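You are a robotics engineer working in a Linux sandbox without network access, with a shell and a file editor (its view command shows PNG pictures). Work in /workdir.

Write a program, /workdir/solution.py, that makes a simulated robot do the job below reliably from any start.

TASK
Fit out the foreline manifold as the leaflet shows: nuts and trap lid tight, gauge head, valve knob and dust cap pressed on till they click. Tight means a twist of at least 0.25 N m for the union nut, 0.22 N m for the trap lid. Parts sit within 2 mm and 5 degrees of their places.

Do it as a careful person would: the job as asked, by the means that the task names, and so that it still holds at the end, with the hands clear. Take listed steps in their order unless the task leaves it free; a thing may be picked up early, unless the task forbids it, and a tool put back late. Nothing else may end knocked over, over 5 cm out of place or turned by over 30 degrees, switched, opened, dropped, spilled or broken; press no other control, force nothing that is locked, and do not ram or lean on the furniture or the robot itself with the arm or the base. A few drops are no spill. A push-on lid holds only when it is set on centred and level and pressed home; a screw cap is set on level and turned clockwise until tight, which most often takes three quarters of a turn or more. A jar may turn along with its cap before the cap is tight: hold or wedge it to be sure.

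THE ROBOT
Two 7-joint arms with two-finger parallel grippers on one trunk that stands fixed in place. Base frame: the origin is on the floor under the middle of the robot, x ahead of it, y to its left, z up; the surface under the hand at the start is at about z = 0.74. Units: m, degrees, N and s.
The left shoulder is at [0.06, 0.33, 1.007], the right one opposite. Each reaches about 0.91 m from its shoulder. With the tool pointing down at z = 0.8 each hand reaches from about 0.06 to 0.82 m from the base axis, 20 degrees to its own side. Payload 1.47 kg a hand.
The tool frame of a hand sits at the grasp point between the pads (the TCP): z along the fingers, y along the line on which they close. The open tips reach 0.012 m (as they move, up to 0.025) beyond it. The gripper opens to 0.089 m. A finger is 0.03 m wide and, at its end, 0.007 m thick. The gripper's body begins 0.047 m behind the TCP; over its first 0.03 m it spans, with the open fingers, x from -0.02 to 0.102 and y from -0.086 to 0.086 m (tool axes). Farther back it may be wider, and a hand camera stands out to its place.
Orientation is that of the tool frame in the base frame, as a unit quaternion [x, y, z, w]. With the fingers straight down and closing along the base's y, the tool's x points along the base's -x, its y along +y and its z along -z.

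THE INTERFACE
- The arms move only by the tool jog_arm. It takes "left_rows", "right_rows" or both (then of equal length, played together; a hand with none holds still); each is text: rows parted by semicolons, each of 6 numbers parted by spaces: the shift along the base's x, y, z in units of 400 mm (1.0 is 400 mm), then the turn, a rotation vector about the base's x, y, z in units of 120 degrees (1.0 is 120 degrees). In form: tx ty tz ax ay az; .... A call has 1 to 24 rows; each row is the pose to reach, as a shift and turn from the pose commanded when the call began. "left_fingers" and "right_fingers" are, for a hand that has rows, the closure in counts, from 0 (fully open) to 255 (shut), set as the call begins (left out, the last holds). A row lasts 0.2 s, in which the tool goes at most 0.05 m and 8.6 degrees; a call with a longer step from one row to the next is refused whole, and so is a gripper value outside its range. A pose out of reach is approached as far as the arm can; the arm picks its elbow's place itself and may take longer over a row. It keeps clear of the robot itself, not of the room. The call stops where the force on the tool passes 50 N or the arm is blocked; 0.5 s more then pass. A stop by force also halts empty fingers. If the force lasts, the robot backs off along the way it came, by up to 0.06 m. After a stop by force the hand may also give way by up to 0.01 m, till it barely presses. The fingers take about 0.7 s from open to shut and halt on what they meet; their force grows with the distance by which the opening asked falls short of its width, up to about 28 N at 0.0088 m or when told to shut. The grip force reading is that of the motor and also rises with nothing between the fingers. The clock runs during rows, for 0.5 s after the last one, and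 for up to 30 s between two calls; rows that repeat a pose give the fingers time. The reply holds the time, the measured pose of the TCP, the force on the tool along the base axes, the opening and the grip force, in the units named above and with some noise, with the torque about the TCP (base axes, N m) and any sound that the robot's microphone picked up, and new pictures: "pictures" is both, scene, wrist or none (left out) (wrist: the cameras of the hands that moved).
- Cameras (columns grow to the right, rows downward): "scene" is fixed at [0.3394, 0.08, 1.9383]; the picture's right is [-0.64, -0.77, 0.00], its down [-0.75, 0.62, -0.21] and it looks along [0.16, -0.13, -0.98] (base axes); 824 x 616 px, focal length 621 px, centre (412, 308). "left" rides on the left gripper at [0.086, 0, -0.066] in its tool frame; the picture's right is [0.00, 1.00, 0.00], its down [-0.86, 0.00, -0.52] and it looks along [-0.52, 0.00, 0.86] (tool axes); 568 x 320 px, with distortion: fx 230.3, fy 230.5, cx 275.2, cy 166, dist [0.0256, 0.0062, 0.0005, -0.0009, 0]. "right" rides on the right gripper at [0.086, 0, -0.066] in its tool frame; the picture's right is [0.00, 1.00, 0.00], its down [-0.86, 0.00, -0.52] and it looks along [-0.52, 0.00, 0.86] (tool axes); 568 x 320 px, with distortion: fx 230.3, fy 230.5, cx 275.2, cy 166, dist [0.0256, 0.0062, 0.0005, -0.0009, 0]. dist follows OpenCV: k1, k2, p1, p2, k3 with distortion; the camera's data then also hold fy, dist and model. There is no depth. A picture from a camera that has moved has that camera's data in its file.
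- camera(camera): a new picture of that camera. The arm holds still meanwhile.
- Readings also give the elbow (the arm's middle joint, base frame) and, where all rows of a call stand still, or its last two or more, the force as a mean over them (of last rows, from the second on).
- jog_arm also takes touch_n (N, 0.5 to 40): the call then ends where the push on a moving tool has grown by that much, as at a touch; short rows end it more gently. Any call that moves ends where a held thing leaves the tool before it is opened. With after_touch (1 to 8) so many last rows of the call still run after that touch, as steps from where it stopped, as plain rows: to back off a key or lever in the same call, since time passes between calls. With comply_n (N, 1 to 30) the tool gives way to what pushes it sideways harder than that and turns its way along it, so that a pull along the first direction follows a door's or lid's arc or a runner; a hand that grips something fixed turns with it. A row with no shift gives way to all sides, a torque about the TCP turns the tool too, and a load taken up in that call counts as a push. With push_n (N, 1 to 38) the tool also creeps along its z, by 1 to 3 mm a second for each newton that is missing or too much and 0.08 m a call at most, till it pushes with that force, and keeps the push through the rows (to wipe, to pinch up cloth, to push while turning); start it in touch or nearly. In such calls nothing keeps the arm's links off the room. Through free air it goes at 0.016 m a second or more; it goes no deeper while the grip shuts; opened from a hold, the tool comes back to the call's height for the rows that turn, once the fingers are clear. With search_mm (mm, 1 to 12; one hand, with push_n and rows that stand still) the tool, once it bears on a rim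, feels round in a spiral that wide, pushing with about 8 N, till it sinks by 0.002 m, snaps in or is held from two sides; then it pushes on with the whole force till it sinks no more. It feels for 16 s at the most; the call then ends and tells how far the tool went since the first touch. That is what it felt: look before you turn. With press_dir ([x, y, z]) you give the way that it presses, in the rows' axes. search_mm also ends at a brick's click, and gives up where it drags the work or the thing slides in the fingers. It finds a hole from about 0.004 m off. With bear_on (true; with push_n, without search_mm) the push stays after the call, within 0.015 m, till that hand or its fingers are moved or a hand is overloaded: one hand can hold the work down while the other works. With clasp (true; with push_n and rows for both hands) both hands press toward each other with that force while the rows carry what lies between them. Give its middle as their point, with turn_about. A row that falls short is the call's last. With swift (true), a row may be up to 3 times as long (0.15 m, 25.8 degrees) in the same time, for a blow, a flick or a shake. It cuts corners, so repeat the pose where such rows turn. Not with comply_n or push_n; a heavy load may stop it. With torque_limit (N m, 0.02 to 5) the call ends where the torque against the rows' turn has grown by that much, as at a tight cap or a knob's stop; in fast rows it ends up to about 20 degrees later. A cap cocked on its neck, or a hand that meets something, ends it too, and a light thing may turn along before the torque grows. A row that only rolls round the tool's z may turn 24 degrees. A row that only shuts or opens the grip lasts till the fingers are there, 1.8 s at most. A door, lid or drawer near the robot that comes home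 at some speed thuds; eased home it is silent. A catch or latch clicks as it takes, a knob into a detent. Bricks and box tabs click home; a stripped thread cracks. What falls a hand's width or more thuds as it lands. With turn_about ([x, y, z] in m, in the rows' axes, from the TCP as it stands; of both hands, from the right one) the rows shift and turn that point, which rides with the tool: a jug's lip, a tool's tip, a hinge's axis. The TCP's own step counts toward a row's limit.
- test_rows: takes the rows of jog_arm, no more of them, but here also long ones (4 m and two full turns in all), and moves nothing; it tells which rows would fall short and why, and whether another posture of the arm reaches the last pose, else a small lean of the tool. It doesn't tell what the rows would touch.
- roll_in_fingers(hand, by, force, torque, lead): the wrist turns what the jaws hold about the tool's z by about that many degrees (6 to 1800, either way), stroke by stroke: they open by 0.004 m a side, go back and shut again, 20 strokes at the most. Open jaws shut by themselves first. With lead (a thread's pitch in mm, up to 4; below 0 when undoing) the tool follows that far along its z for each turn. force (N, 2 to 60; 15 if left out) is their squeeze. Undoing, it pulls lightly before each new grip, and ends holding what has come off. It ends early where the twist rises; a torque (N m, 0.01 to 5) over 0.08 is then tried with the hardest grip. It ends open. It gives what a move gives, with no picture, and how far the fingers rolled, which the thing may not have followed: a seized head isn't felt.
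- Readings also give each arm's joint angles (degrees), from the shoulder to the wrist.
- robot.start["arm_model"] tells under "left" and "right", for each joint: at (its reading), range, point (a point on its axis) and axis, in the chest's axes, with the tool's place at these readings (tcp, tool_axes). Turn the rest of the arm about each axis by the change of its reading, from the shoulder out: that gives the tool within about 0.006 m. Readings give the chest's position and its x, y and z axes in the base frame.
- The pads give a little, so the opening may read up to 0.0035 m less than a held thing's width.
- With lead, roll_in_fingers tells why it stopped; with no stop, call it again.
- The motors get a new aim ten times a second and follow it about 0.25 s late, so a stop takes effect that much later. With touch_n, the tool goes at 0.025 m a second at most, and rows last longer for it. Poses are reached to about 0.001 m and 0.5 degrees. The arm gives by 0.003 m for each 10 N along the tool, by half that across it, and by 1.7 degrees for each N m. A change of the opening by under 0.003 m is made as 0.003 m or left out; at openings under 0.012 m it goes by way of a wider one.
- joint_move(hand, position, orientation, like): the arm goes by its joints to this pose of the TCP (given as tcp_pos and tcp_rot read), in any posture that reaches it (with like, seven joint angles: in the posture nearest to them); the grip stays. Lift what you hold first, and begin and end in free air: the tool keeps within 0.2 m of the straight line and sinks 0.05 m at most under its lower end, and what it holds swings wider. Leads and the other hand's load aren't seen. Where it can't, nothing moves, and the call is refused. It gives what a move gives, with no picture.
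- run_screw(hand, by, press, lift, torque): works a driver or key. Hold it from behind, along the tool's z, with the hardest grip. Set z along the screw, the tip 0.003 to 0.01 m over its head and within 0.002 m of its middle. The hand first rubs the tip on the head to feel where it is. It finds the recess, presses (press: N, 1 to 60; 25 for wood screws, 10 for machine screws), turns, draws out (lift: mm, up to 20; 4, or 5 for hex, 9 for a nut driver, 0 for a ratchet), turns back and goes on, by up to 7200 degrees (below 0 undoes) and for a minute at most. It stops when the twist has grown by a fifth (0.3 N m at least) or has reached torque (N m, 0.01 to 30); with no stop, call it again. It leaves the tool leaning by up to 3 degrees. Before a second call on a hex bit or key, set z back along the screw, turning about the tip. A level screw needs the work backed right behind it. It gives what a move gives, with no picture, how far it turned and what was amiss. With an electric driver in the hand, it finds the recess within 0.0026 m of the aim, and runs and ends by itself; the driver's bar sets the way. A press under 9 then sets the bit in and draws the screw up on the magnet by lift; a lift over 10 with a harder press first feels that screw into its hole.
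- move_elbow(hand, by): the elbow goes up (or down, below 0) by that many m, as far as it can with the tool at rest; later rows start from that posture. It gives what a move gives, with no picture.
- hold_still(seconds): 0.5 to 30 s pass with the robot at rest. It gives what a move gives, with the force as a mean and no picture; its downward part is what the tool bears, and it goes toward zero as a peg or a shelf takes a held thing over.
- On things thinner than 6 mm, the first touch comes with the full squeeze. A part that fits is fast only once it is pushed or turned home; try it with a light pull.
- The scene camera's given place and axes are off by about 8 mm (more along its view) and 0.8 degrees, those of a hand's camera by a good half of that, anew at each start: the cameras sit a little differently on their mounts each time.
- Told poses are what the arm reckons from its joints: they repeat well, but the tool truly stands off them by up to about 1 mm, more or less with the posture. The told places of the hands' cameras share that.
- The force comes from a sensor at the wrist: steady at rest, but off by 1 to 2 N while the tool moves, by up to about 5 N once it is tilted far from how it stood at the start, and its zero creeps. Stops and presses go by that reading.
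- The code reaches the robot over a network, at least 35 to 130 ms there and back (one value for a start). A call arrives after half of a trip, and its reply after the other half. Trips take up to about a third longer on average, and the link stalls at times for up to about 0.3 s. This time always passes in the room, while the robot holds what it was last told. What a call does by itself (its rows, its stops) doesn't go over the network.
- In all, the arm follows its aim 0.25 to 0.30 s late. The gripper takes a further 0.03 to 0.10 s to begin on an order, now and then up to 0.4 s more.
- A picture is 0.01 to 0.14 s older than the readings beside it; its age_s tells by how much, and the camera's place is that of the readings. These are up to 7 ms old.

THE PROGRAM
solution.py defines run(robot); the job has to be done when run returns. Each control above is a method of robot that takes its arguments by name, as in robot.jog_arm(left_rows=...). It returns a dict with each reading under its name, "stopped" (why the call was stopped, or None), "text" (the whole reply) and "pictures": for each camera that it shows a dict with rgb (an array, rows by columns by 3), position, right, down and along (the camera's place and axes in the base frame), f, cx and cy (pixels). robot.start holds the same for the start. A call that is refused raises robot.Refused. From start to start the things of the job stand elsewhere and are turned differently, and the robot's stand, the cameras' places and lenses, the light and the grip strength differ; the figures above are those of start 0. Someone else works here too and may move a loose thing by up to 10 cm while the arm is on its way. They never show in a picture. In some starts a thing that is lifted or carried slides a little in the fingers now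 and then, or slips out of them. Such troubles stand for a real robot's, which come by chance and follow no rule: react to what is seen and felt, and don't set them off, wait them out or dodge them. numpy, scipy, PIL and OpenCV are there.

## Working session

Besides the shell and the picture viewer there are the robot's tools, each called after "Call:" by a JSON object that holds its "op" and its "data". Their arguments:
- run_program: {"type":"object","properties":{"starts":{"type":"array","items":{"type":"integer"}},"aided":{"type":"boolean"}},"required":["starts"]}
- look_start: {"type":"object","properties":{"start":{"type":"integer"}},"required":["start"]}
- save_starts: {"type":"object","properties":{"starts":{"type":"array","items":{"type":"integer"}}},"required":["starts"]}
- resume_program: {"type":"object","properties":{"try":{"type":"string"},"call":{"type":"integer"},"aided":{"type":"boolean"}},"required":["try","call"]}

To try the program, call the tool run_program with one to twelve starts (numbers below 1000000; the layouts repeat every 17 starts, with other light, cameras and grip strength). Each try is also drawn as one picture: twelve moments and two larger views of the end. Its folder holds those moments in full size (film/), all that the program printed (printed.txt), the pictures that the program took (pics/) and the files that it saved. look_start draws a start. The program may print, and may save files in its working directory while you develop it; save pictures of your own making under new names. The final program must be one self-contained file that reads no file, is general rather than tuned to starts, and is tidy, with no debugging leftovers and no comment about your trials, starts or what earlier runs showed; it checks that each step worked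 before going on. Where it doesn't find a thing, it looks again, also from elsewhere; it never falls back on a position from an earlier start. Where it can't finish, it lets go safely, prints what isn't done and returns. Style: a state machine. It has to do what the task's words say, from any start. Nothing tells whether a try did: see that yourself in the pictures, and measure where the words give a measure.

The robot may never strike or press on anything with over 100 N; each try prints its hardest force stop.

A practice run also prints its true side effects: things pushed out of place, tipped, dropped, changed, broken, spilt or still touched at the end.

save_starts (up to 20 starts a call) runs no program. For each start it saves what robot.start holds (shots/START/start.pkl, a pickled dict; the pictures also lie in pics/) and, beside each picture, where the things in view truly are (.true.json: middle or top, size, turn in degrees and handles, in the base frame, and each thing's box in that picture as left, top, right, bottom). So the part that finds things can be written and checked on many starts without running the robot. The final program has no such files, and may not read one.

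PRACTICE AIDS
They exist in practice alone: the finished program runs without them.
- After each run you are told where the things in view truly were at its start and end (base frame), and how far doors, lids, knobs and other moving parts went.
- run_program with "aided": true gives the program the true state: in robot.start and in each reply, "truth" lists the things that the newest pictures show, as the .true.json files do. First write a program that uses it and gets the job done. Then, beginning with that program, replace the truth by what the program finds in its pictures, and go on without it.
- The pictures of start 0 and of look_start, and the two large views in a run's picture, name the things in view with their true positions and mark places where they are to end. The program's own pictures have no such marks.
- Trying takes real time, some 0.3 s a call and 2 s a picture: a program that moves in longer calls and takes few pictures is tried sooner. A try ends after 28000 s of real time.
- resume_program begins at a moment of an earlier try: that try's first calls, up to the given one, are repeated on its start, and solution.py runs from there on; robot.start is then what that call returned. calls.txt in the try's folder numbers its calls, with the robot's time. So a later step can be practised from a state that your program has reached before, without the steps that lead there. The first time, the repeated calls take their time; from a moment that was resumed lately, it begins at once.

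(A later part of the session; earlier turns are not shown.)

View /tmp/m0.png

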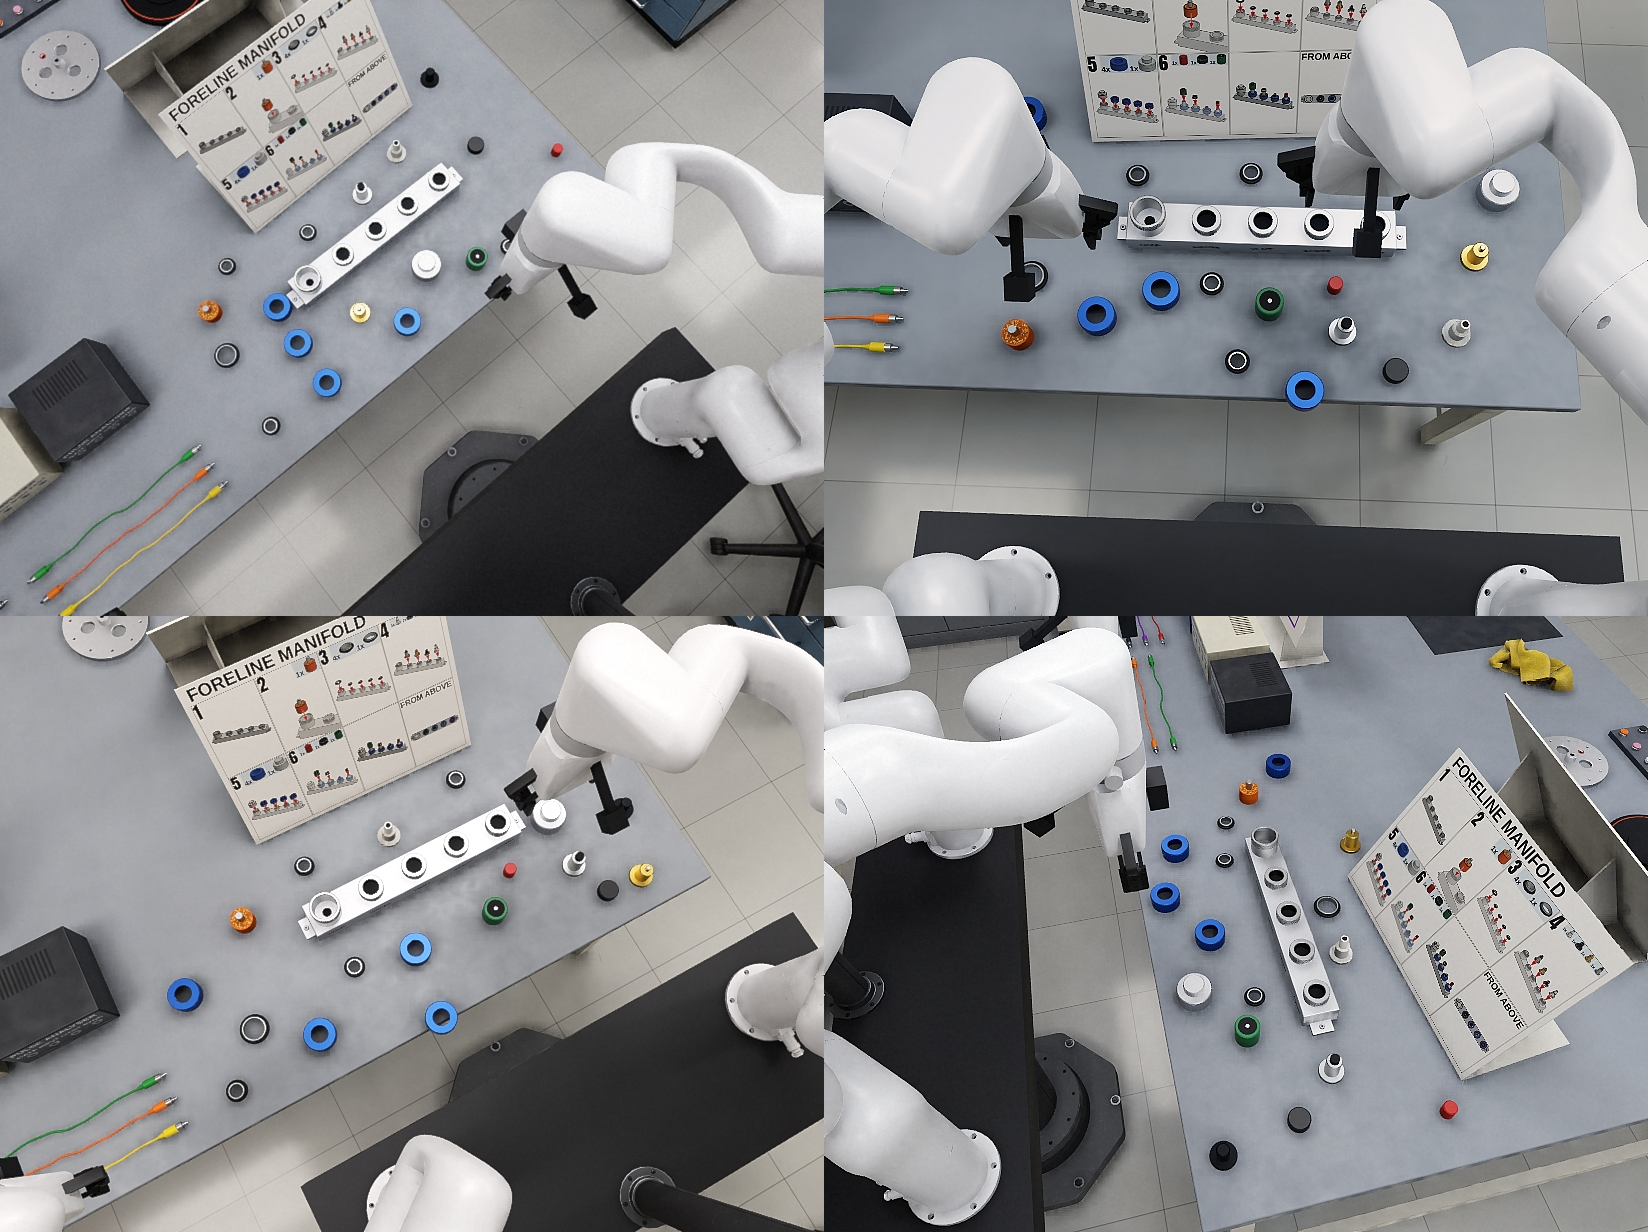

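View /tmp/m4.png

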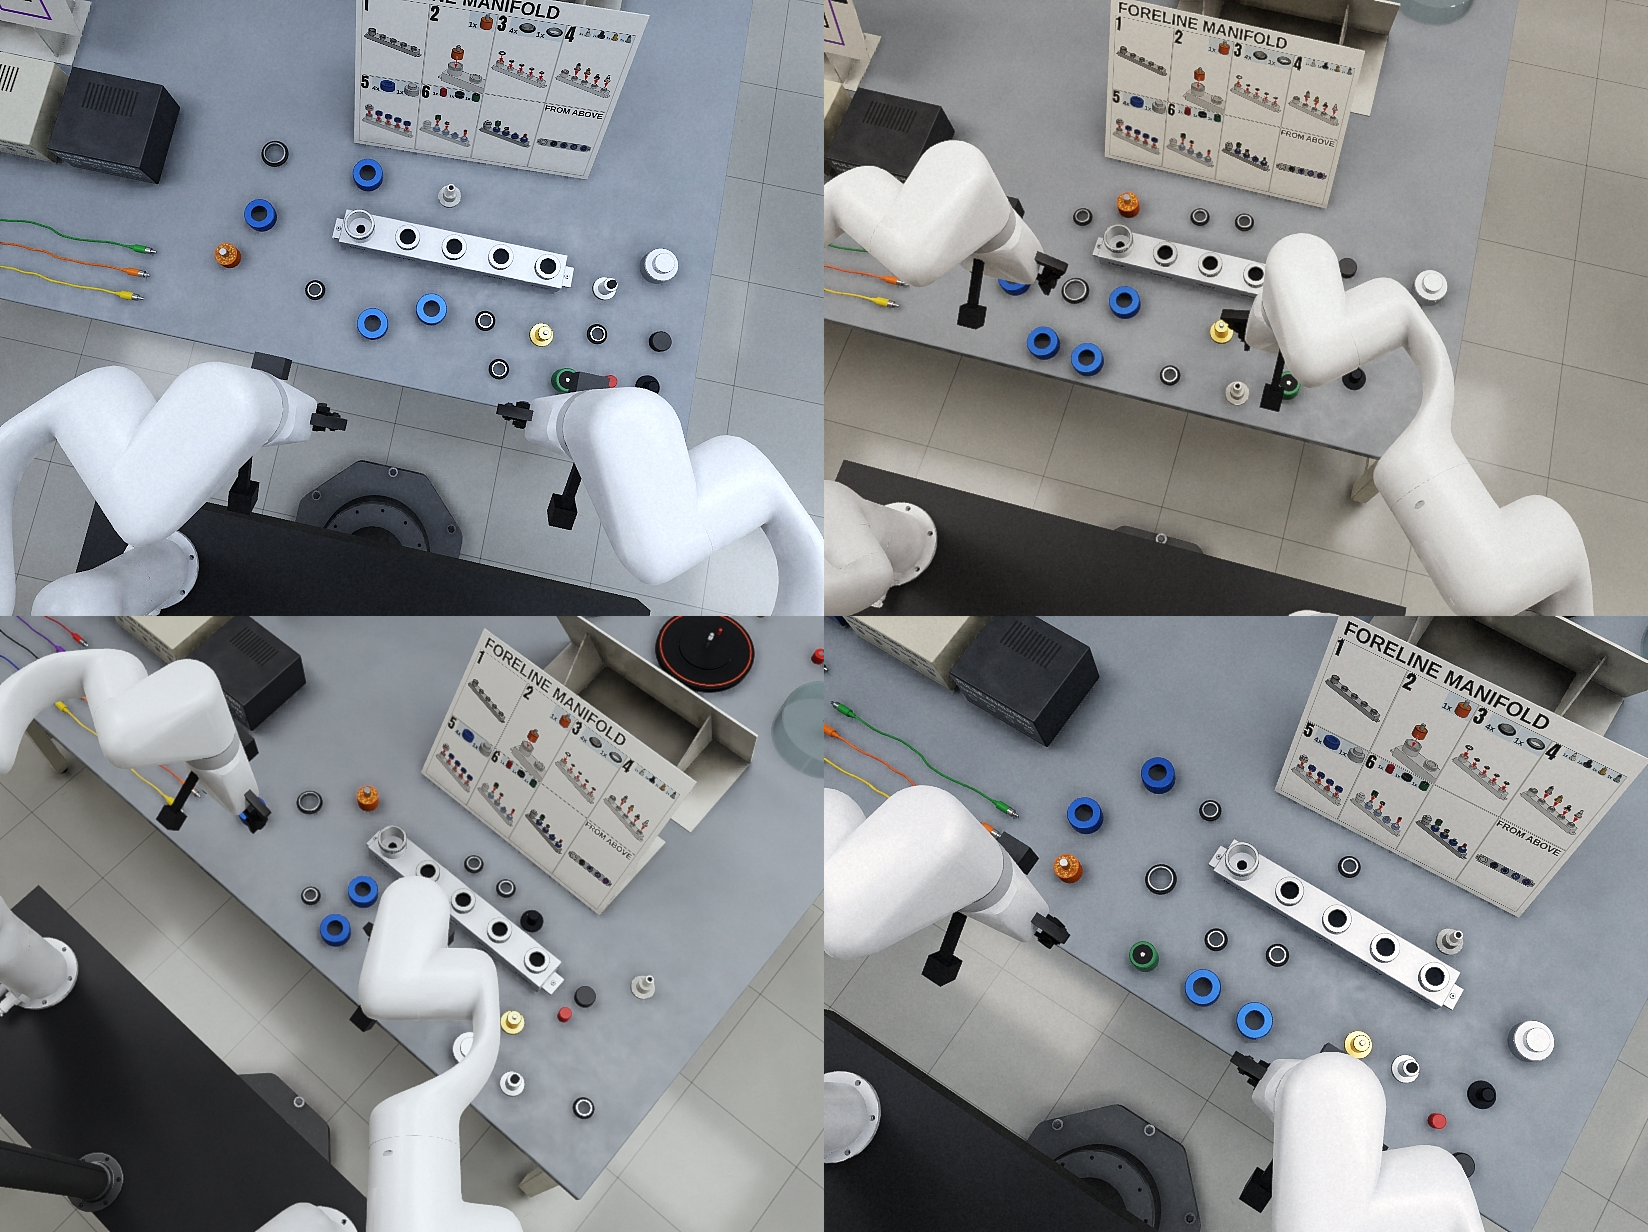

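View /tmp/m8.png

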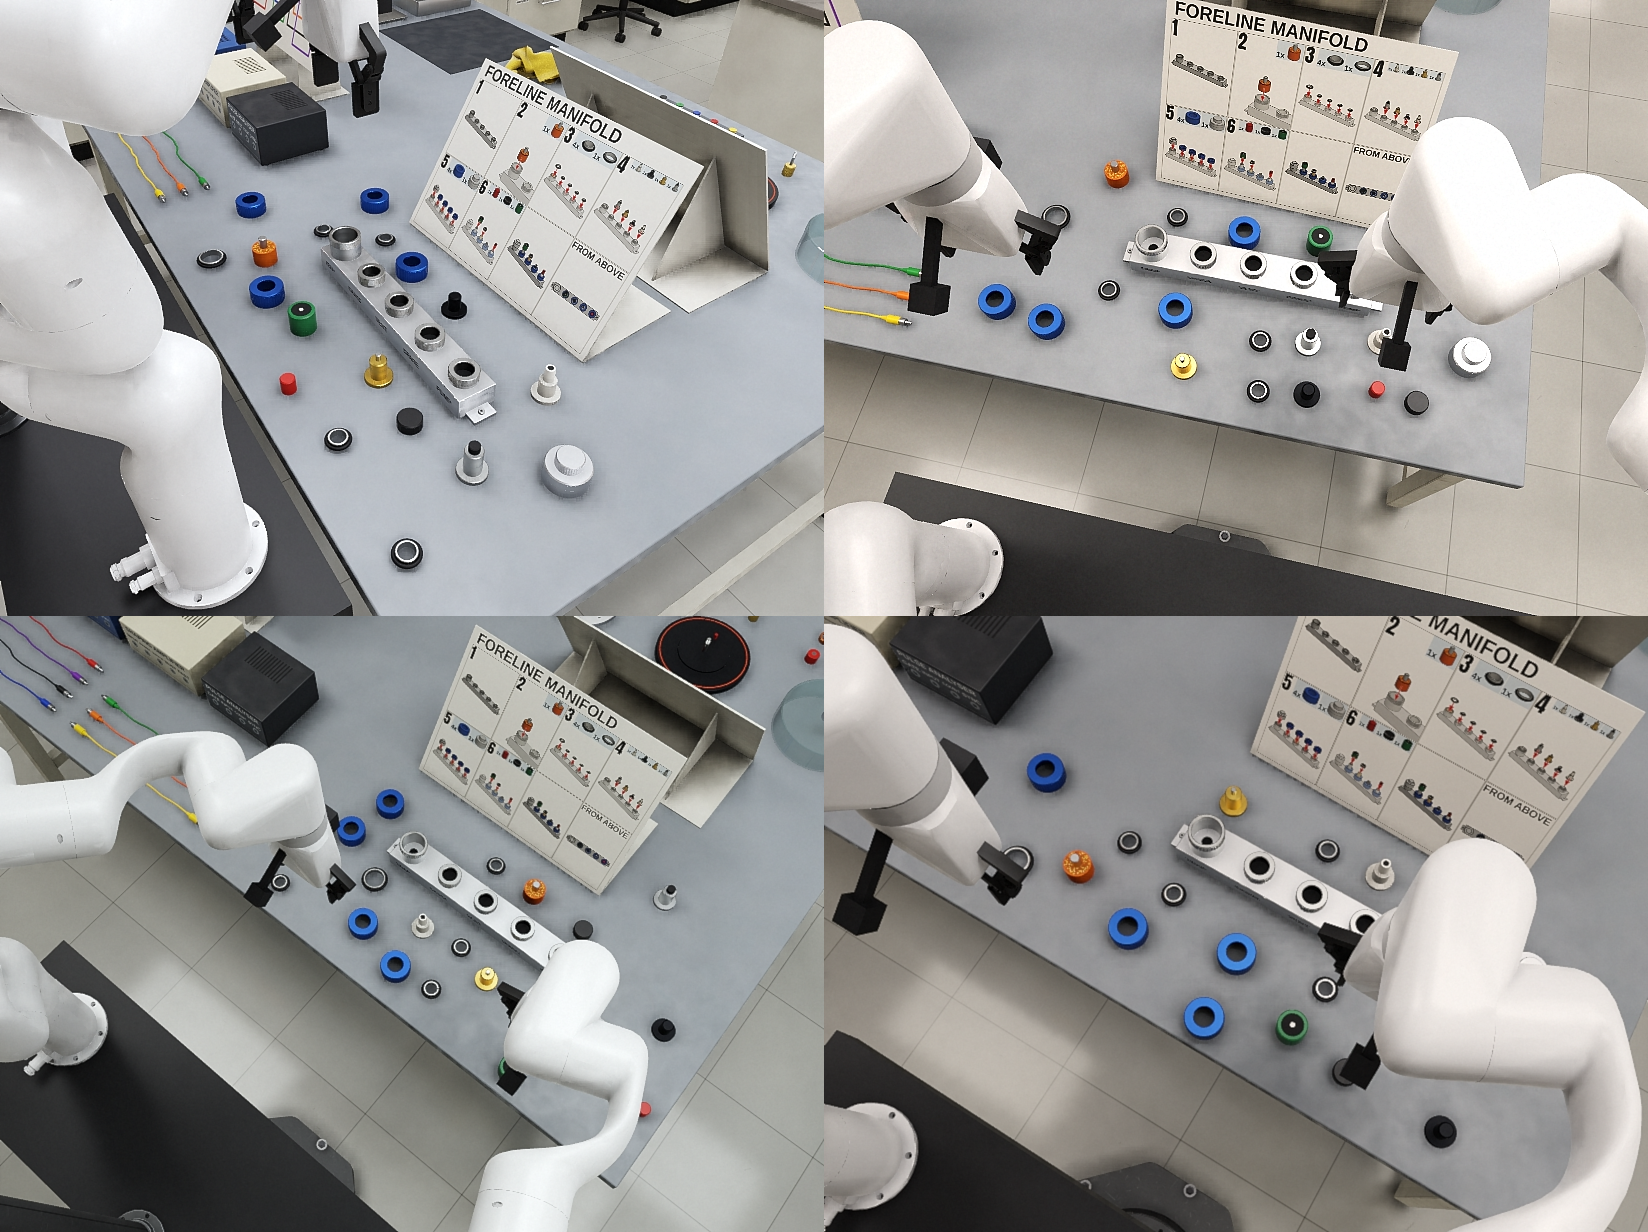

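View /tmp/m12.png

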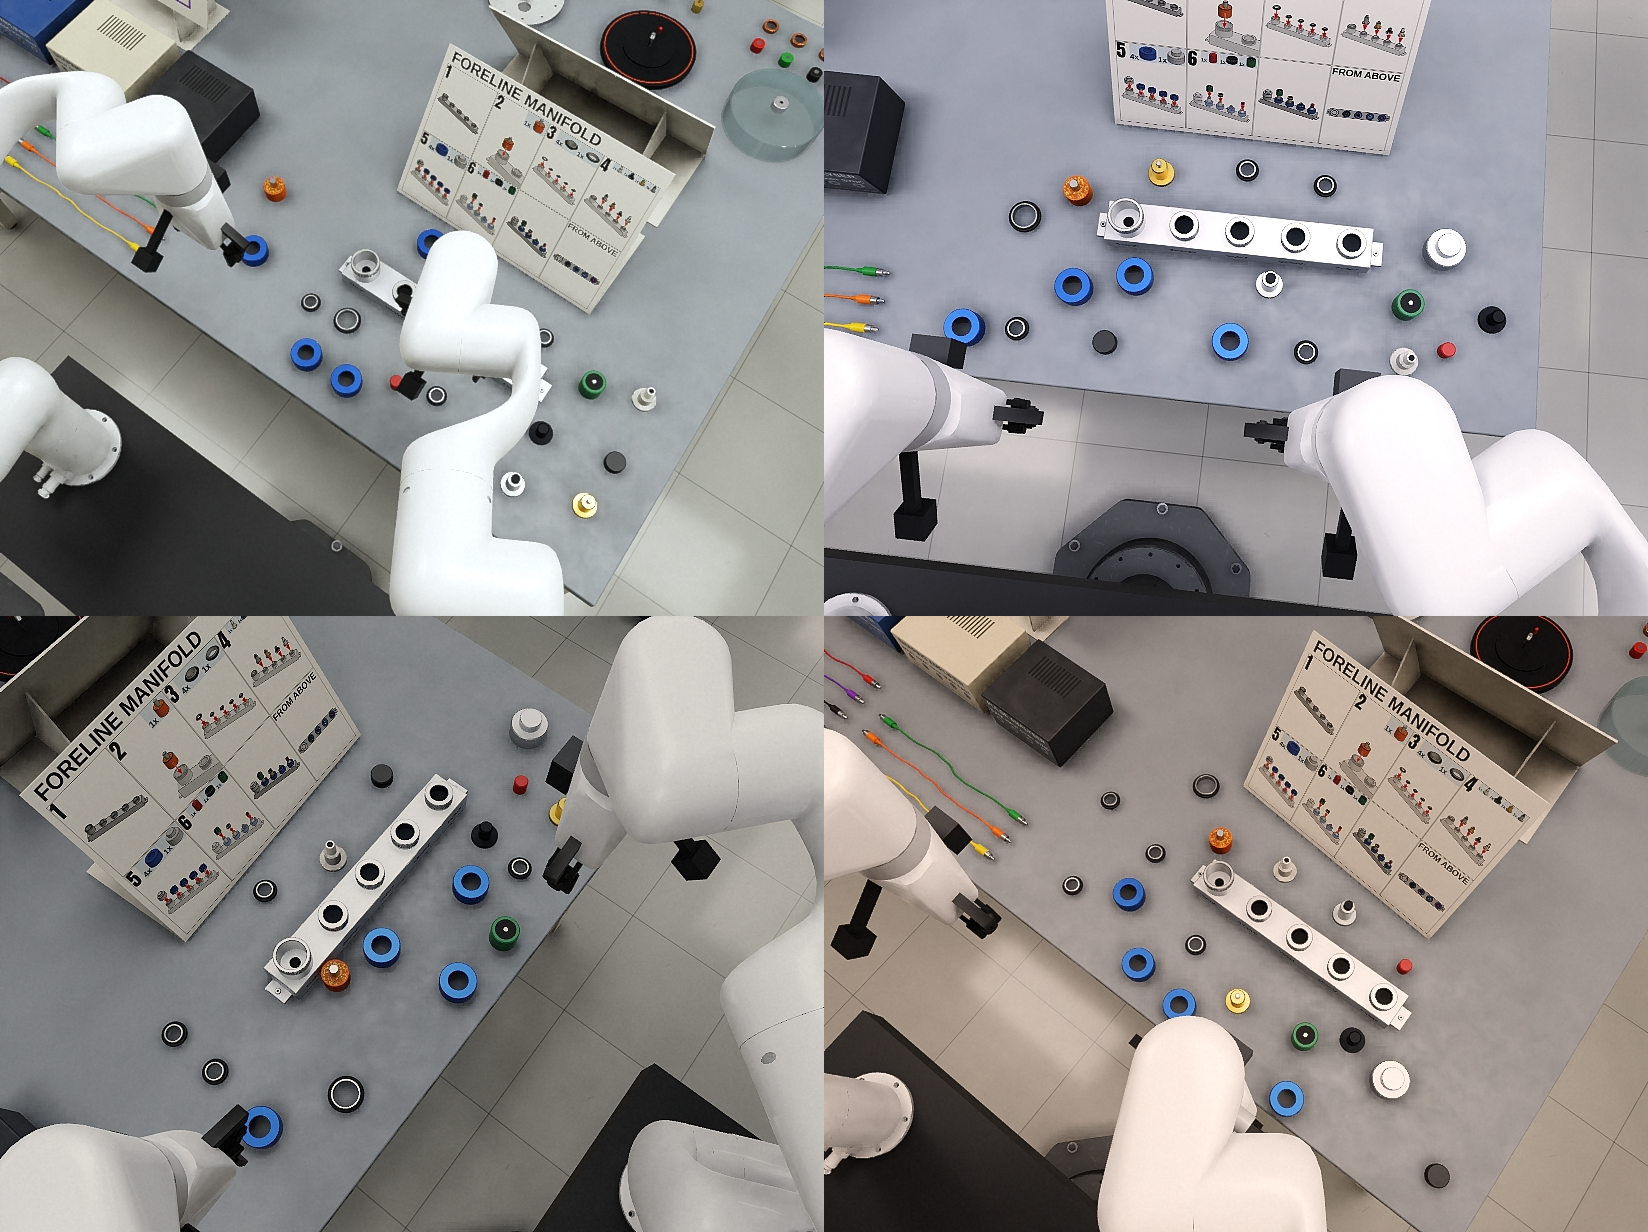

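```bash
cd /workdir; python3 -c "
import json,pickle
import numpy as np
from PIL import Image
for s in range(17):
    t=json.load(open(f'shots/{s}/pics/000_scene.true.json'))
    print(s,' '.join('%s(%.2f,%.2f)'%(''.join(w[:2] for w in th['name'].split()),th['centre'][0],th['centre'][1]) for th in t['things']))
im=Image.open('shots/8/pics/000_scene.png').crop((180,50,700,600)).resize((1560,1650),Image.LANCZOS); im.save('/tmp/a.png')
"
```

```text
0 smceri(0.51,0.26) gatu(0.76,-0.16) smceri(0.77,-0.03) vaho(0.57,-0.01) smceri(0.49,-0.32) blst(0.87,-0.43) smceri(0.81,0.14) hono(0.79,-0.27) drca(0.76,0.21) laceri(0.67,0.24) unnu(0.68,0.11) unnu(0.51,0.12) unnu(0.50,-0.07) unnu(0.60,0.12) gahe(0.51,-0.25) vakn(0.70,-0.41)
1 smceri(0.38,0.05) gatu(0.43,-0.10) smceri(0.66,0.21) vaho(0.55,-0.29) smceri(0.67,0.04) blst(0.67,-0.10) smceri(0.49,0.09) hono(0.43,-0.26) drca(0.41,0.36) laceri(0.49,0.35) unnu(0.44,0.25) unnu(0.75,0.38) unnu(0.48,0.16) unnu(0.34,-0.04) gahe(0.46,0.01) vakn(0.37,-0.17)
2 smceri(0.43,0.23) gatu(0.41,-0.18) smceri(0.34,0.49) vaho(0.34,-0.27) smceri(0.64,-0.08) blst(0.46,-0.31) smceri(0.62,0.23) hono(0.61,0.07) drca(0.58,0.36) laceri(0.41,0.42) unnu(0.35,0.33) unnu(0.52,0.50) unnu(0.29,0.15) unnu(0.41,0.13) gahe(0.40,-0.01) vakn(0.34,-0.20)
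3 smceri(0.55,0.14) gatu(0.62,-0.30) smceri(0.42,0.38) vaho(0.80,0.13) smceri(0.57,0.24) blst(0.43,-0.39) smceri(0.53,-0.15) hono(0.70,-0.11) drca(0.64,0.30) laceri(0.71,-0.01) unnu(0.72,0.37) unnu(0.46,0.19) unnu(0.43,0.08) unnu(0.49,-0.02) gahe(0.51,-0.22) vakn(0.55,-0.37)
4 smceri(0.57,-0.11) gatu(0.67,-0.30) smceri(0.56,0.19) vaho(0.57,-0.21) smceri(0.49,-0.15) blst(0.52,-0.40) smceri(0.59,-0.30) hono(0.77,-0.00) drca(0.58,0.35) laceri(0.79,0.32) unnu(0.67,0.31) unnu(0.52,0.08) unnu(0.57,-0.01) unnu(0.78,0.14) gahe(0.50,-0.26) vakn(0.60,-0.41)
5 smceri(0.74,-0.06) gatu(0.53,-0.18) smceri(0.67,0.22) vaho(0.52,-0.08) smceri(0.43,-0.01) blst(0.50,-0.31) smceri(0.73,0.02) hono(0.43,-0.13) drca(0.71,0.14) laceri(0.53,0.19) unnu(0.43,0.21) unnu(0.42,0.13) unnu(0.53,0.10) unnu(0.53,0.30) gahe(0.46,-0.21) vakn(0.69,-0.26)
6 smceri(0.47,0.09) gatu(0.45,-0.39) smceri(0.71,-0.16) vaho(0.53,-0.32) smceri(0.70,-0.09) blst(0.69,-0.23) smceri(0.49,-0.50) hono(0.72,-0.45) drca(0.67,0.14) laceri(0.60,0.22) unnu(0.52,0.28) unnu(0.45,0.01) unnu(0.53,0.02) unnu(0.52,-0.09) gahe(0.53,-0.17) vakn(0.64,-0.39)
7 smceri(0.73,0.13) gatu(0.55,-0.33) smceri(0.77,-0.10) vaho(0.54,-0.25) smceri(0.59,-0.08) blst(0.57,-0.43) smceri(0.56,0.01) hono(0.74,-0.29) drca(0.54,0.26) laceri(0.60,0.13) unnu(0.62,0.28) unnu(0.74,0.23) unnu(0.49,-0.02) unnu(0.49,-0.10) gahe(0.48,0.08) vakn(0.47,-0.45)
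8 smceri(0.44,0.14) gatu(0.36,-0.40) smceri(0.25,-0.27) vaho(0.35,-0.20) smceri(0.52,0.06) blst(0.51,-0.15) smceri(0.24,-0.45) hono(0.52,-0.35) drca(0.32,0.12) laceri(0.24,0.17) unnu(0.56,0.17) unnu(0.29,0.03) unnu(0.36,0.27) unnu(0.51,-0.03) gahe(0.30,-0.06) vakn(0.34,-0.30)
9 smceri(0.50,0.24) gatu(0.48,-0.09) smceri(0.47,-0.01) vaho(0.40,0.09) smceri(0.39,-0.03) blst(0.40,-0.10) smceri(0.65,0.16) hono(0.51,-0.20) drca(0.71,0.28) laceri(0.61,0.36) unnu(0.44,0.40) unnu(0.49,0.12) unnu(0.64,0.05) unnu(0.43,0.32) gahe(0.65,-0.07) vakn(0.42,-0.26)
10 smceri(0.49,0.24) gatu(0.90,-0.32) smceri(0.76,-0.04) vaho(0.57,-0.16) smceri(0.50,-0.10) blst(0.69,-0.45) smceri(0.59,-0.09) hono(0.58,-0.01) drca(0.76,-0.13) laceri(0.60,0.11) unnu(0.73,0.19) unnu(0.65,0.20) unnu(0.52,0.07) unnu(0.49,-0.03) gahe(0.47,-0.29) vakn(0.75,-0.24)
11 smceri(0.53,-0.06) gatu(0.58,-0.31) smceri(0.58,0.28) vaho(0.71,0.19) smceri(0.55,0.19) blst(0.45,-0.27) smceri(0.71,0.04) hono(0.71,-0.04) drca(0.51,0.32) laceri(0.47,0.40) unnu(0.61,0.44) unnu(0.51,0.07) unnu(0.47,0.21) unnu(0.42,0.06) gahe(0.46,-0.04) vakn(0.45,-0.13)
12 smceri(0.48,0.18) gatu(0.41,-0.28) smceri(0.67,-0.04) vaho(0.45,-0.39) smceri(0.66,-0.18) blst(0.51,-0.27) smceri(0.47,-0.09) hono(0.66,-0.38) drca(0.62,0.37) laceri(0.49,0.11) unnu(0.50,0.33) unnu(0.40,0.13) unnu(0.69,0.07) unnu(0.40,0.04) gahe(0.63,-0.30) vakn(0.54,-0.39)
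13 smceri(0.52,-0.24) gatu(0.61,-0.18) smceri(0.51,0.18) vaho(0.76,-0.00) smceri(0.78,-0.13) blst(0.59,-0.51) smceri(0.77,-0.25) hono(0.52,-0.39) drca(0.72,0.12) laceri(0.67,0.19) unnu(0.50,0.25) unnu(0.60,0.01) unnu(0.57,0.10) unnu(0.52,-0.13) gahe(0.60,-0.38) vakn(0.50,0.05)
14 smceri(0.70,-0.10) gatu(0.49,-0.81) smceri(0.62,-0.09) vaho(0.47,-0.70) smceri(0.47,-0.58) blst(0.54,-0.60) smceri(0.74,-0.33) hono(0.70,-0.43) drca(0.57,-0.29) laceri(0.46,-0.18) unnu(0.52,-0.08) unnu(0.51,-0.52) unnu(0.44,-0.39) unnu(0.55,-0.36) gahe(0.43,-0.48) vakn(0.73,-0.58)
15 smceri(0.69,0.39) gatu(0.77,-0.06) smceri(0.66,0.26) vaho(0.54,-0.01) smceri(0.57,0.10) blst(0.60,-0.19) smceri(0.53,0.34) hono(0.77,0.06) drca(0.74,0.18) laceri(0.81,0.27) unnu(0.57,0.24) unnu(0.49,0.15) unnu(0.48,0.06) unnu(0.46,-0.16) gahe(0.56,-0.13) vakn(0.51,-0.40)
16 smceri(0.54,0.03) gatu(0.58,-0.27) smceri(0.56,-0.11) vaho(0.56,-0.34) smceri(0.72,-0.19) blst(0.48,-0.32) smceri(0.78,0.05) hono(0.82,-0.35) drca(0.60,0.06) laceri(0.72,0.21) unnu(0.64,0.18) unnu(0.53,0.12) unnu(0.52,0.32) unnu(0.50,-0.23) gahe(0.49,-0.08) vakn(0.64,-0.42)
```

View /tmp/a.png

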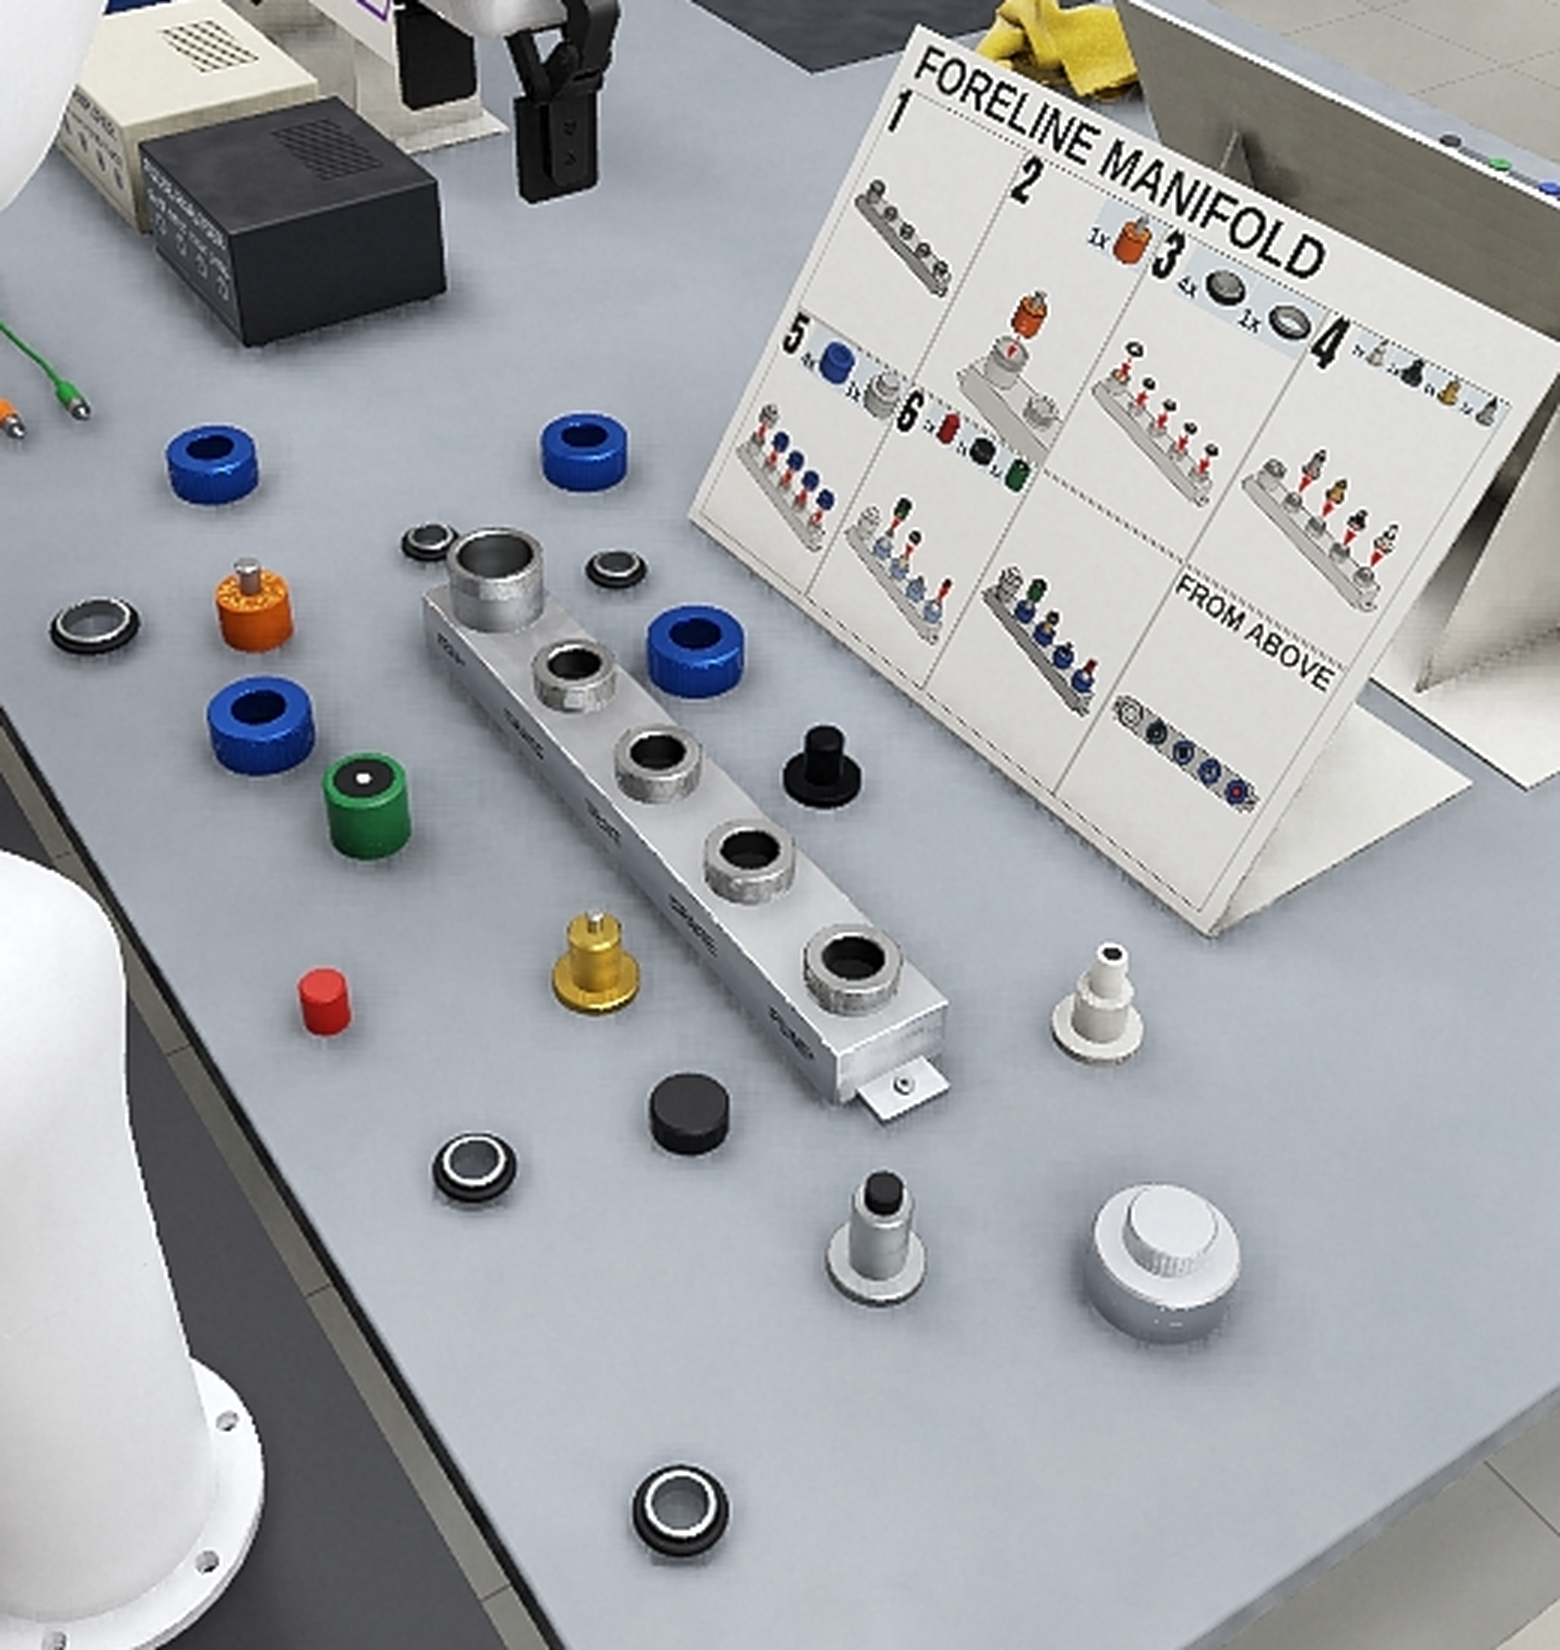

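Call:
{"op": "look_start", "data": {"start": 8}}

```text
t: 0.0
left_tcp_pos: [0.3772, 0.2671, 1.0693]
left_tcp_rot: [0.0, 1.0, 0.0, -0.002]
left_wrist_force: [0.0, 0.0, 0.0]
left_wrist_torque: [0.0, 0.0, 0.0]
left_grip_width: 0.0887
left_grasp_force: 0.0
left_joint angles: [80.0, -50.1, -43.6, 125.6, -31.9, 94.6, -134.2]
left_elbow: [0.061, 0.5341, 1.2241]
right_tcp_pos: [0.3837, -0.0787, 1.0963]
right_tcp_rot: [0.003, 1.0, 0.0, 0.0]
right_wrist_force: [0.0, 0.0, 0.0]
right_wrist_torque: [0.0, 0.0, 0.0]
right_grip_width: 0.0887
right_grasp_force: 0.1
right_joint angles: [43.5, -13.2, -4.9, 109.5, -1.1, 83.6, -140.9]
right_elbow: [0.052, -0.3439, 1.3039]
chest position: [0.0, 0.0001, 1.007]
chest axes: [[1.0, 0.0, 0.0], [0.0, 1.0, 0.0], [0.0, 0.0, 1.0]]
pictures: runs/002_start8/pics/000_scene.png, runs/002_start8/pics/000_right.png, runs/002_start8/pics/000_left.png
```

```bash
cd /workdir; cat > solution.py <<'EOF'
import numpy as np, pickle
from scipy.spatial.transform import Rotation as R

DOWN = R.from_quat([0,1,0,0])
def run(robot):
    st = {'r': robot.start}
    print([k for k in robot.start.keys()])
    for th in robot.start.get('truth', []): print(th)
    def pose(h):
        return np.array(st['r'][h+'_tcp_pos']), R.from_quat(st['r'][h+'_tcp_rot'])
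    def goto(h, p, rot, **kw):
        p0, r0 = pose(h)
        d = np.array(p)-p0; rv = (rot*r0.inv()).as_rotvec()
        n = int(max(np.linalg.norm(d)/0.04, np.degrees(np.linalg.norm(rv))/7, 1))+1
        n=min(n,24)
        rows = '; '.join(' '.join('%.5f'%v for v in list(d*(i+1)/n/0.4)+list(np.degrees(rv)*(i+1)/n/120)) for i in range(n))
        st['r'] = robot.jog_arm(**{h+'_rows': rows}, **kw)
        print(st['r']['text'])
        return st['r']
    goto('left', [0.35,0.5,1.1], DOWN)
    for (x,y,z,pitch) in [(0.45,-0.1,1.0,0),(0.5,-0.1,0.95,-30),(0.58,-0.02,0.95,-30),(0.58,-0.18,0.95,-30),(0.55,-0.1,0.9,-30),(0.4,-0.1,0.9,0),(0.42,-0.2,0.86,0),(0.42,0.0,0.86,0),(0.35,-0.1,0.86,0),(0.36,-0.35,0.86,0),(0.45,-0.35,0.86,0),(0.33,0.12,0.86,0)]:
        goto('right', [x,y,z], R.from_euler('y',pitch,degrees=True)*DOWN, pictures='wrist')
    r = robot.camera(camera='scene')
    print(r.keys())
    print(r.get('truth'))
EOF
```

```text
(no output)
```

Call:
{"op": "run_program", "data": {"starts": [8], "aided": true}}

```text
start 8: the program ran to its end; ended at 24 s after 14 calls; force stops 0; side effects: none; picture: runs/003_start8/film.png
truly, at the start (base frame, m): small centring ring middle [0.438, 0.141, 0.745], turned 44.0 degrees; gauge tube middle [0.363, -0.396, 0.766], turned -72.0 degrees; small centring ring middle [0.248, -0.272, 0.745], turned 56.0 degrees; valve housing middle [0.346, -0.205, 0.763], turned -107.0 degrees; small centring ring middle [0.516, 0.062, 0.745], turned 57.0 degrees; blanking stopper middle [0.513, -0.146, 0.756], turned -42.0 degrees; small centring ring middle [0.239, -0.447, 0.745], turned 164.0 degrees; hose nozzle middle [0.52, -0.349, 0.765], turned -119.0 degrees; drying cartridge middle [0.321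, 0.121, 0.763], turned 31.0 degrees; large centring ring middle [0.245, 0.166, 0.745], turned 83.0 degrees; union nut middle [0.557, 0.169, 0.752], turned -108.0 degrees; union nut middle [0.286, 0.032, 0.752], turned -47.0 degrees; union nut middle [0.36, 0.274, 0.752], turned 123.0 degrees; union nut middle [0.508, -0.033, 0.752], turned -94.0 degrees; gauge head middle [0.303, -0.059, 0.758], turned -13.0 degrees; valve knob middle [0.338, -0.296, 0.748], turned 27.0 degrees
truly, at the end (base frame, m): small centring ring middle [0.438, 0.141, 0.745], turned 44.0 degrees; gauge tube middle [0.363, -0.396, 0.766], turned -72.0 degrees; small centring ring middle [0.248, -0.272, 0.745], turned 56.0 degrees; valve housing middle [0.346, -0.205, 0.763], turned -107.0 degrees; small centring ring middle [0.516, 0.062, 0.745], turned 57.0 degrees; blanking stopper middle [0.513, -0.146, 0.756], turned -42.0 degrees; small centring ring middle [0.239, -0.447, 0.745], turned 164.0 degrees; hose nozzle middle [0.52, -0.349, 0.765], turned -119.0 degrees; drying cartridge middle [0.321, 0.121, 0.763], turned 31.0 degrees; large centring ring middle [0.245, 0.166, 0.745], turned 83.0 degrees; union nut middle [0.557, 0.169, 0.752], turned -108.0 degrees; union nut middle [0.286, 0.032, 0.752], turned -47.0 degrees; union nut middle [0.36, 0.274, 0.752], turned 123.0 degrees; union nut middle [0.508, -0.033, 0.752], turned -94.0 degrees; gauge head middle [0.303, -0.059, 0.758], turned -13.0 degrees; valve knob middle [0.338, -0.296, 0.748], turned 27.0 degrees
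-50.0]
chest position: [0.0, 0.0001, 1.007]
chest axes: [[1.0, 0.0001, 0.0], [-0.0001, 1.0, 0.0], [0.0, 0.0, 1.0]]
dict_keys(['stopped', 'text', 'taken', 'truth', 'pictures'])
[{'name': 'small centring ring', 'centre': [0.438, 0.141, 0.745], 'size': [0.035, 0.035, 0.011], 'yaw': 44.0, 'tilt': 0, 'foot_top_z': [0.74, 0.751]}, {'name': 'gauge tube', 'centre': [0.363, -0.396, 0.766], 'size': [0.04, 0.04, 0.052], 'yaw': -72.0, 'tilt': 0, 'foot_top_z': [0.74, 0.792]}, {'name': 'small centring ring', 'centre': [0.248, -0.272, 0.745], 'size': [0.035, 0.035, 0.011], 'yaw': 56.0, 'tilt': 0, 'foot_top_z': [0.74, 0.751]}, {'name': 'valve housing', 'centre': [0.346, -0.205, 0.763], 'size': [0.04, 0.04, 0.046], 'yaw': -107.0, 'tilt': 0, 'foot_top_z': [0.74, 0.786]}, {'name': 'small centring ring', 'centre': [0.516, 0.062, 0.745], 'size': [0.035, 0.035, 0.011], 'yaw': 57.0, 'tilt': 0, 'foot_top_z': [0.74, 0.751]}, {'name': 'blanking stopper', 'centre': [0.513, -0.146, 0.756], 'size': [0.04, 0.04, 0.032], 'yaw': -42.0, 'tilt': 0, 'foot_top_z': [0.74, 0.772]}, {'name': 'small centring ring', 'centre': [0.239, -0.447, 0.745], 'size': [0.035, 0.035, 0.011], 'yaw': 164.0, 'tilt': 0, 'foot_top_z': [0.74, 0.751]}, {'name': 'hose nozzle', 'centre': [0.52, -0.349, 0.765], 'size': [0.04, 0.04, 0.051], 'yaw': -119.0, 'tilt': 0, 'foot_top_z': [0.74, 0.791]}, {'name': 'drying cartridge', 'centre': [0.321, 0.121, 0.763], 'size': [0.039, 0.039, 0.047], 'yaw': 31.0, 'tilt': 0, 'foot_top_z': [0.74, 0.787]}, {'name': 'large centring ring', 'centre': [0.245, 0.166, 0.745], 'size': [0.049, 0.049, 0.011], 'yaw': 83.0, 'tilt': 0, 'foot_top_z': [0.74, 0.751]}, {'name': 'union nut', 'centre': [0.557, 0.169, 0.752], 'size': [0.052, 0.052, 0.024], 'yaw': -108.0, 'tilt': 0, 'foot_top_z': [0.74, 0.764]}, {'name':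 'union nut', 'centre': [0.286, 0.032, 0.752], 'size': [0.052, 0.052, 0.024], 'yaw': -47.0, 'tilt': 0, 'foot_top_z': [0.74, 0.764]}, {'name': 'union nut', 'centre': [0.36, 0.274, 0.752], 'size': [0.052, 0.052, 0.024], 'yaw': 123.0, 'tilt': 0, 'foot_top_z': [0.74, 0.764]}, {'name': 'union nut', 'centre': [0.508, -0.033, 0.752], 'size': [0.052, 0.052, 0.024], 'yaw': -94.0, 'tilt': 0, 'foot_top_z': [0.74, 0.764]}, {'name': 'gauge head', 'centre': [0.303, -0.059, 0.758], 'size': [0.04, 0.04, 0.036], 'yaw': -13.0, 'tilt': 0, 'foot_top_z': [0.74, 0.776]}, {'name': 'valve knob', 'centre': [0.338, -0.296, 0.748], 'size': [0.034, 0.034, 0.016], 'yaw': 27.0, 'tilt': 0, 'foot_top_z': [0.74, 0.756]}]
```

```bash
cd /workdir; ls -R runs/003_start8 | head -80; cat runs/003_start8/calls.txt | cut -c1-200 | head; sed -n 1,1p runs/003_start8/printed.txt; sed -n 18,80p runs/003_start8/printed.txt | cut -c1-200; cat runs/003_start8/pics/003*.json | cut -c1-600
```

```text
runs/003_start8:
calls.txt
film
film.png
pics
printed.txt
solution.py

runs/003_start8/film:
00_0s.png
01_6s.png
02_6s.png
03_11s.png
04_11s.png
05_17s.png
06_17s.png
07_24s.png
08_24s.png
09_24s.png
10_24s.png
11_24s.png

runs/003_start8/pics:
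000_left.json
000_left.png
000_right.json
000_right.png
000_scene.json
000_scene.png
002_right.json
002_right.png
003_right.json
003_right.png
005_right.json
005_right.png
006_right.json
006_right.png
007_right.json
007_right.png
009_right.json
009_right.png
010_right.json
010_right.png
011_right.json
011_right.png
012_right.json
012_right.png
014_right.json
014_right.png
015_right.json
015_right.png
016_right.json
016_right.png
018_scene.json
018_scene.png
1 2.6 s jog_arm
2 3.9 s jog_arm
3 5.5 s jog_arm
4 7.6 s jog_arm
5 9.8 s jog_arm
6 11.1 s jog_arm
7 12.9 s jog_arm
8 14.1 s jog_arm
9 16.0 s jog_arm
10 17.4 s jog_arm
['stopped', 'text', 't', 'left_tcp_pos', 'left_tcp_rot', 'left_wrist_force', 'left_wrist_torque', 'left_grip_width', 'left_grasp_force', 'left_joint angles', 'left_elbow', 'right_tcp_pos', 'right_tcp_rot', 'right_wrist_force', 'right_wrist_torque', 'right_grip_width', 'right_grasp_force', 'right_joint angles', 'right_elbow', 'chest position', 'chest axes', 'truth', 'pictures', 'arm_model']
t: 2.6
left_tcp_pos: [0.3501, 0.4991, 1.0997]
left_tcp_rot: [0.001, 1.0, -0.001, -0.002]
left_wrist_force: [0.2, 0.0, 0.3]
left_wrist_torque: [0.0, 0.02, 0.01]
left_grip_width: 0.0887
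left_grasp_force: 0.0
left_joint angles: [65.0, -66.2, -45.5, 115.6, -45.4, 113.9, -159.7]
left_elbow: [-0.0129, 0.5748, 1.159]
right_tcp_pos: [0.3837, -0.0788, 1.0963]
right_tcp_rot: [0.003, 1.0, 0.0, 0.0]
right_wrist_force: [-0.2, 0.3, 0.2]
right_wrist_torque: [-0.03, -0.03, 0.01]
right_grip_width: 0.0887
right_grasp_force: 0.0
right_joint angles: [43.4, -13.2, -4.9, 109.5, -1.1, 83.6, -140.9]
right_elbow: [0.052, -0.3439, 1.3039]
left joints allow a turn about the tool's z of: [40.0, -360.0]
chest position: [0.0, 0.0001, 1.007]
chest axes: [[1.0, 0.0, 0.0], [0.0, 1.0, 0.0], [0.0, 0.0, 1.0]]
t: 3.9
left_tcp_pos: [0.35, 0.4992, 1.0996]
left_tcp_rot: [0.001, 1.0, -0.001, -0.002]
left_wrist_force: [0.5, 0.1, 0.3]
left_wrist_torque: [-0.01, 0.07, 0.01]
left_grip_width: 0.0887
left_grasp_force: 0.0
left_joint angles: [65.0, -66.2, -45.5, 115.6, -45.4, 113.9, -159.7]
left_elbow: [-0.0129, 0.5748, 1.159]
right_tcp_pos: [0.4502, -0.1, 1.0]
right_tcp_rot: [0.003, 1.0, 0.0, -0.001]
right_wrist_force: [-0.1, 0.3, 0.7]
right_wrist_torque: [-0.05, -0.03, 0.0]
right_grip_width: 0.0887
right_grasp_force: 0.1
right_joint angles: [40.0, -4.3, -9.3, 116.2, -0.6, 68.1, -148.7]
right_elbow: [0.088, -0.3168, 1.303]
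right joints allow a turn about the tool's z of: [320.0, -20.0]
chest position: [0.0, 0.0001, 1.007]
chest axes: [[1.0, 0.0, 0.0], [0.0, 1.0, 0.0], [0.0, 0.0, 1.0]]
t: 5.5
left_tcp_pos: [0.3499, 0.4992, 1.0997]
left_tcp_rot: [0.001, 1.0, -0.001, -0.002]
left_wrist_force: [0.2, -0.1, 0.5]
left_wrist_torque: [0.01, 0.03, 0.0]
left_grip_width: 0.0887
left_grasp_force: 0.1
left_joint angles: [65.0, -66.2, -45.5, 115.6, -45.4, 113.9, -159.7]
left_elbow: [-0.0129, 0.5748, 1.159]
right_tcp_pos: [0.4998, -0.0997, 0.95]
right_tcp_rot: [-0.004, 0.966, -0.001, 0.259]
right_wrist_force: [0.3, 0.1, 0.3]
right_wrist_torque: [0.02, 0.06, 0.01]
right_grip_width: 0.0887
right_grasp_force: 0.0
right_joint angles: [35.0, -7.3, -4.3, 137.3, -34.4, 28.0, -122.3]
right_elbow: [0.074, -0.3248, 1.3041]
right joints allow a turn about the tool's z of: [300.0, -50.0]
chest position: [-0.0001, 0.0001, 1.007]
chest axes: [[1.0, 0.0, 0.0], [0.0, 1.0, 0.0], [0.0, 0.0, 1.0]]
t: 7.6
left_tcp_pos: [0.35, 0.4992, 1.0997]
left_tcp_rot: [0.001, 1.0, -0.001, -0.002]
{"position": [0.3914, -0.1007, 0.9632], "right": [-0.0064, 1.0, -0.0045], "down": [0.4828, 0.0069, 0.8757], "along": [0.8758, 0.0034, -0.4828], "f": 230.3, "cx": 275.2, "cy": 166.0, "fy": 230.5, "dist": [0.0256, 0.0062, 0.0005, -0.0009, 0], "model": "radial", "age_s": 0.118}
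```

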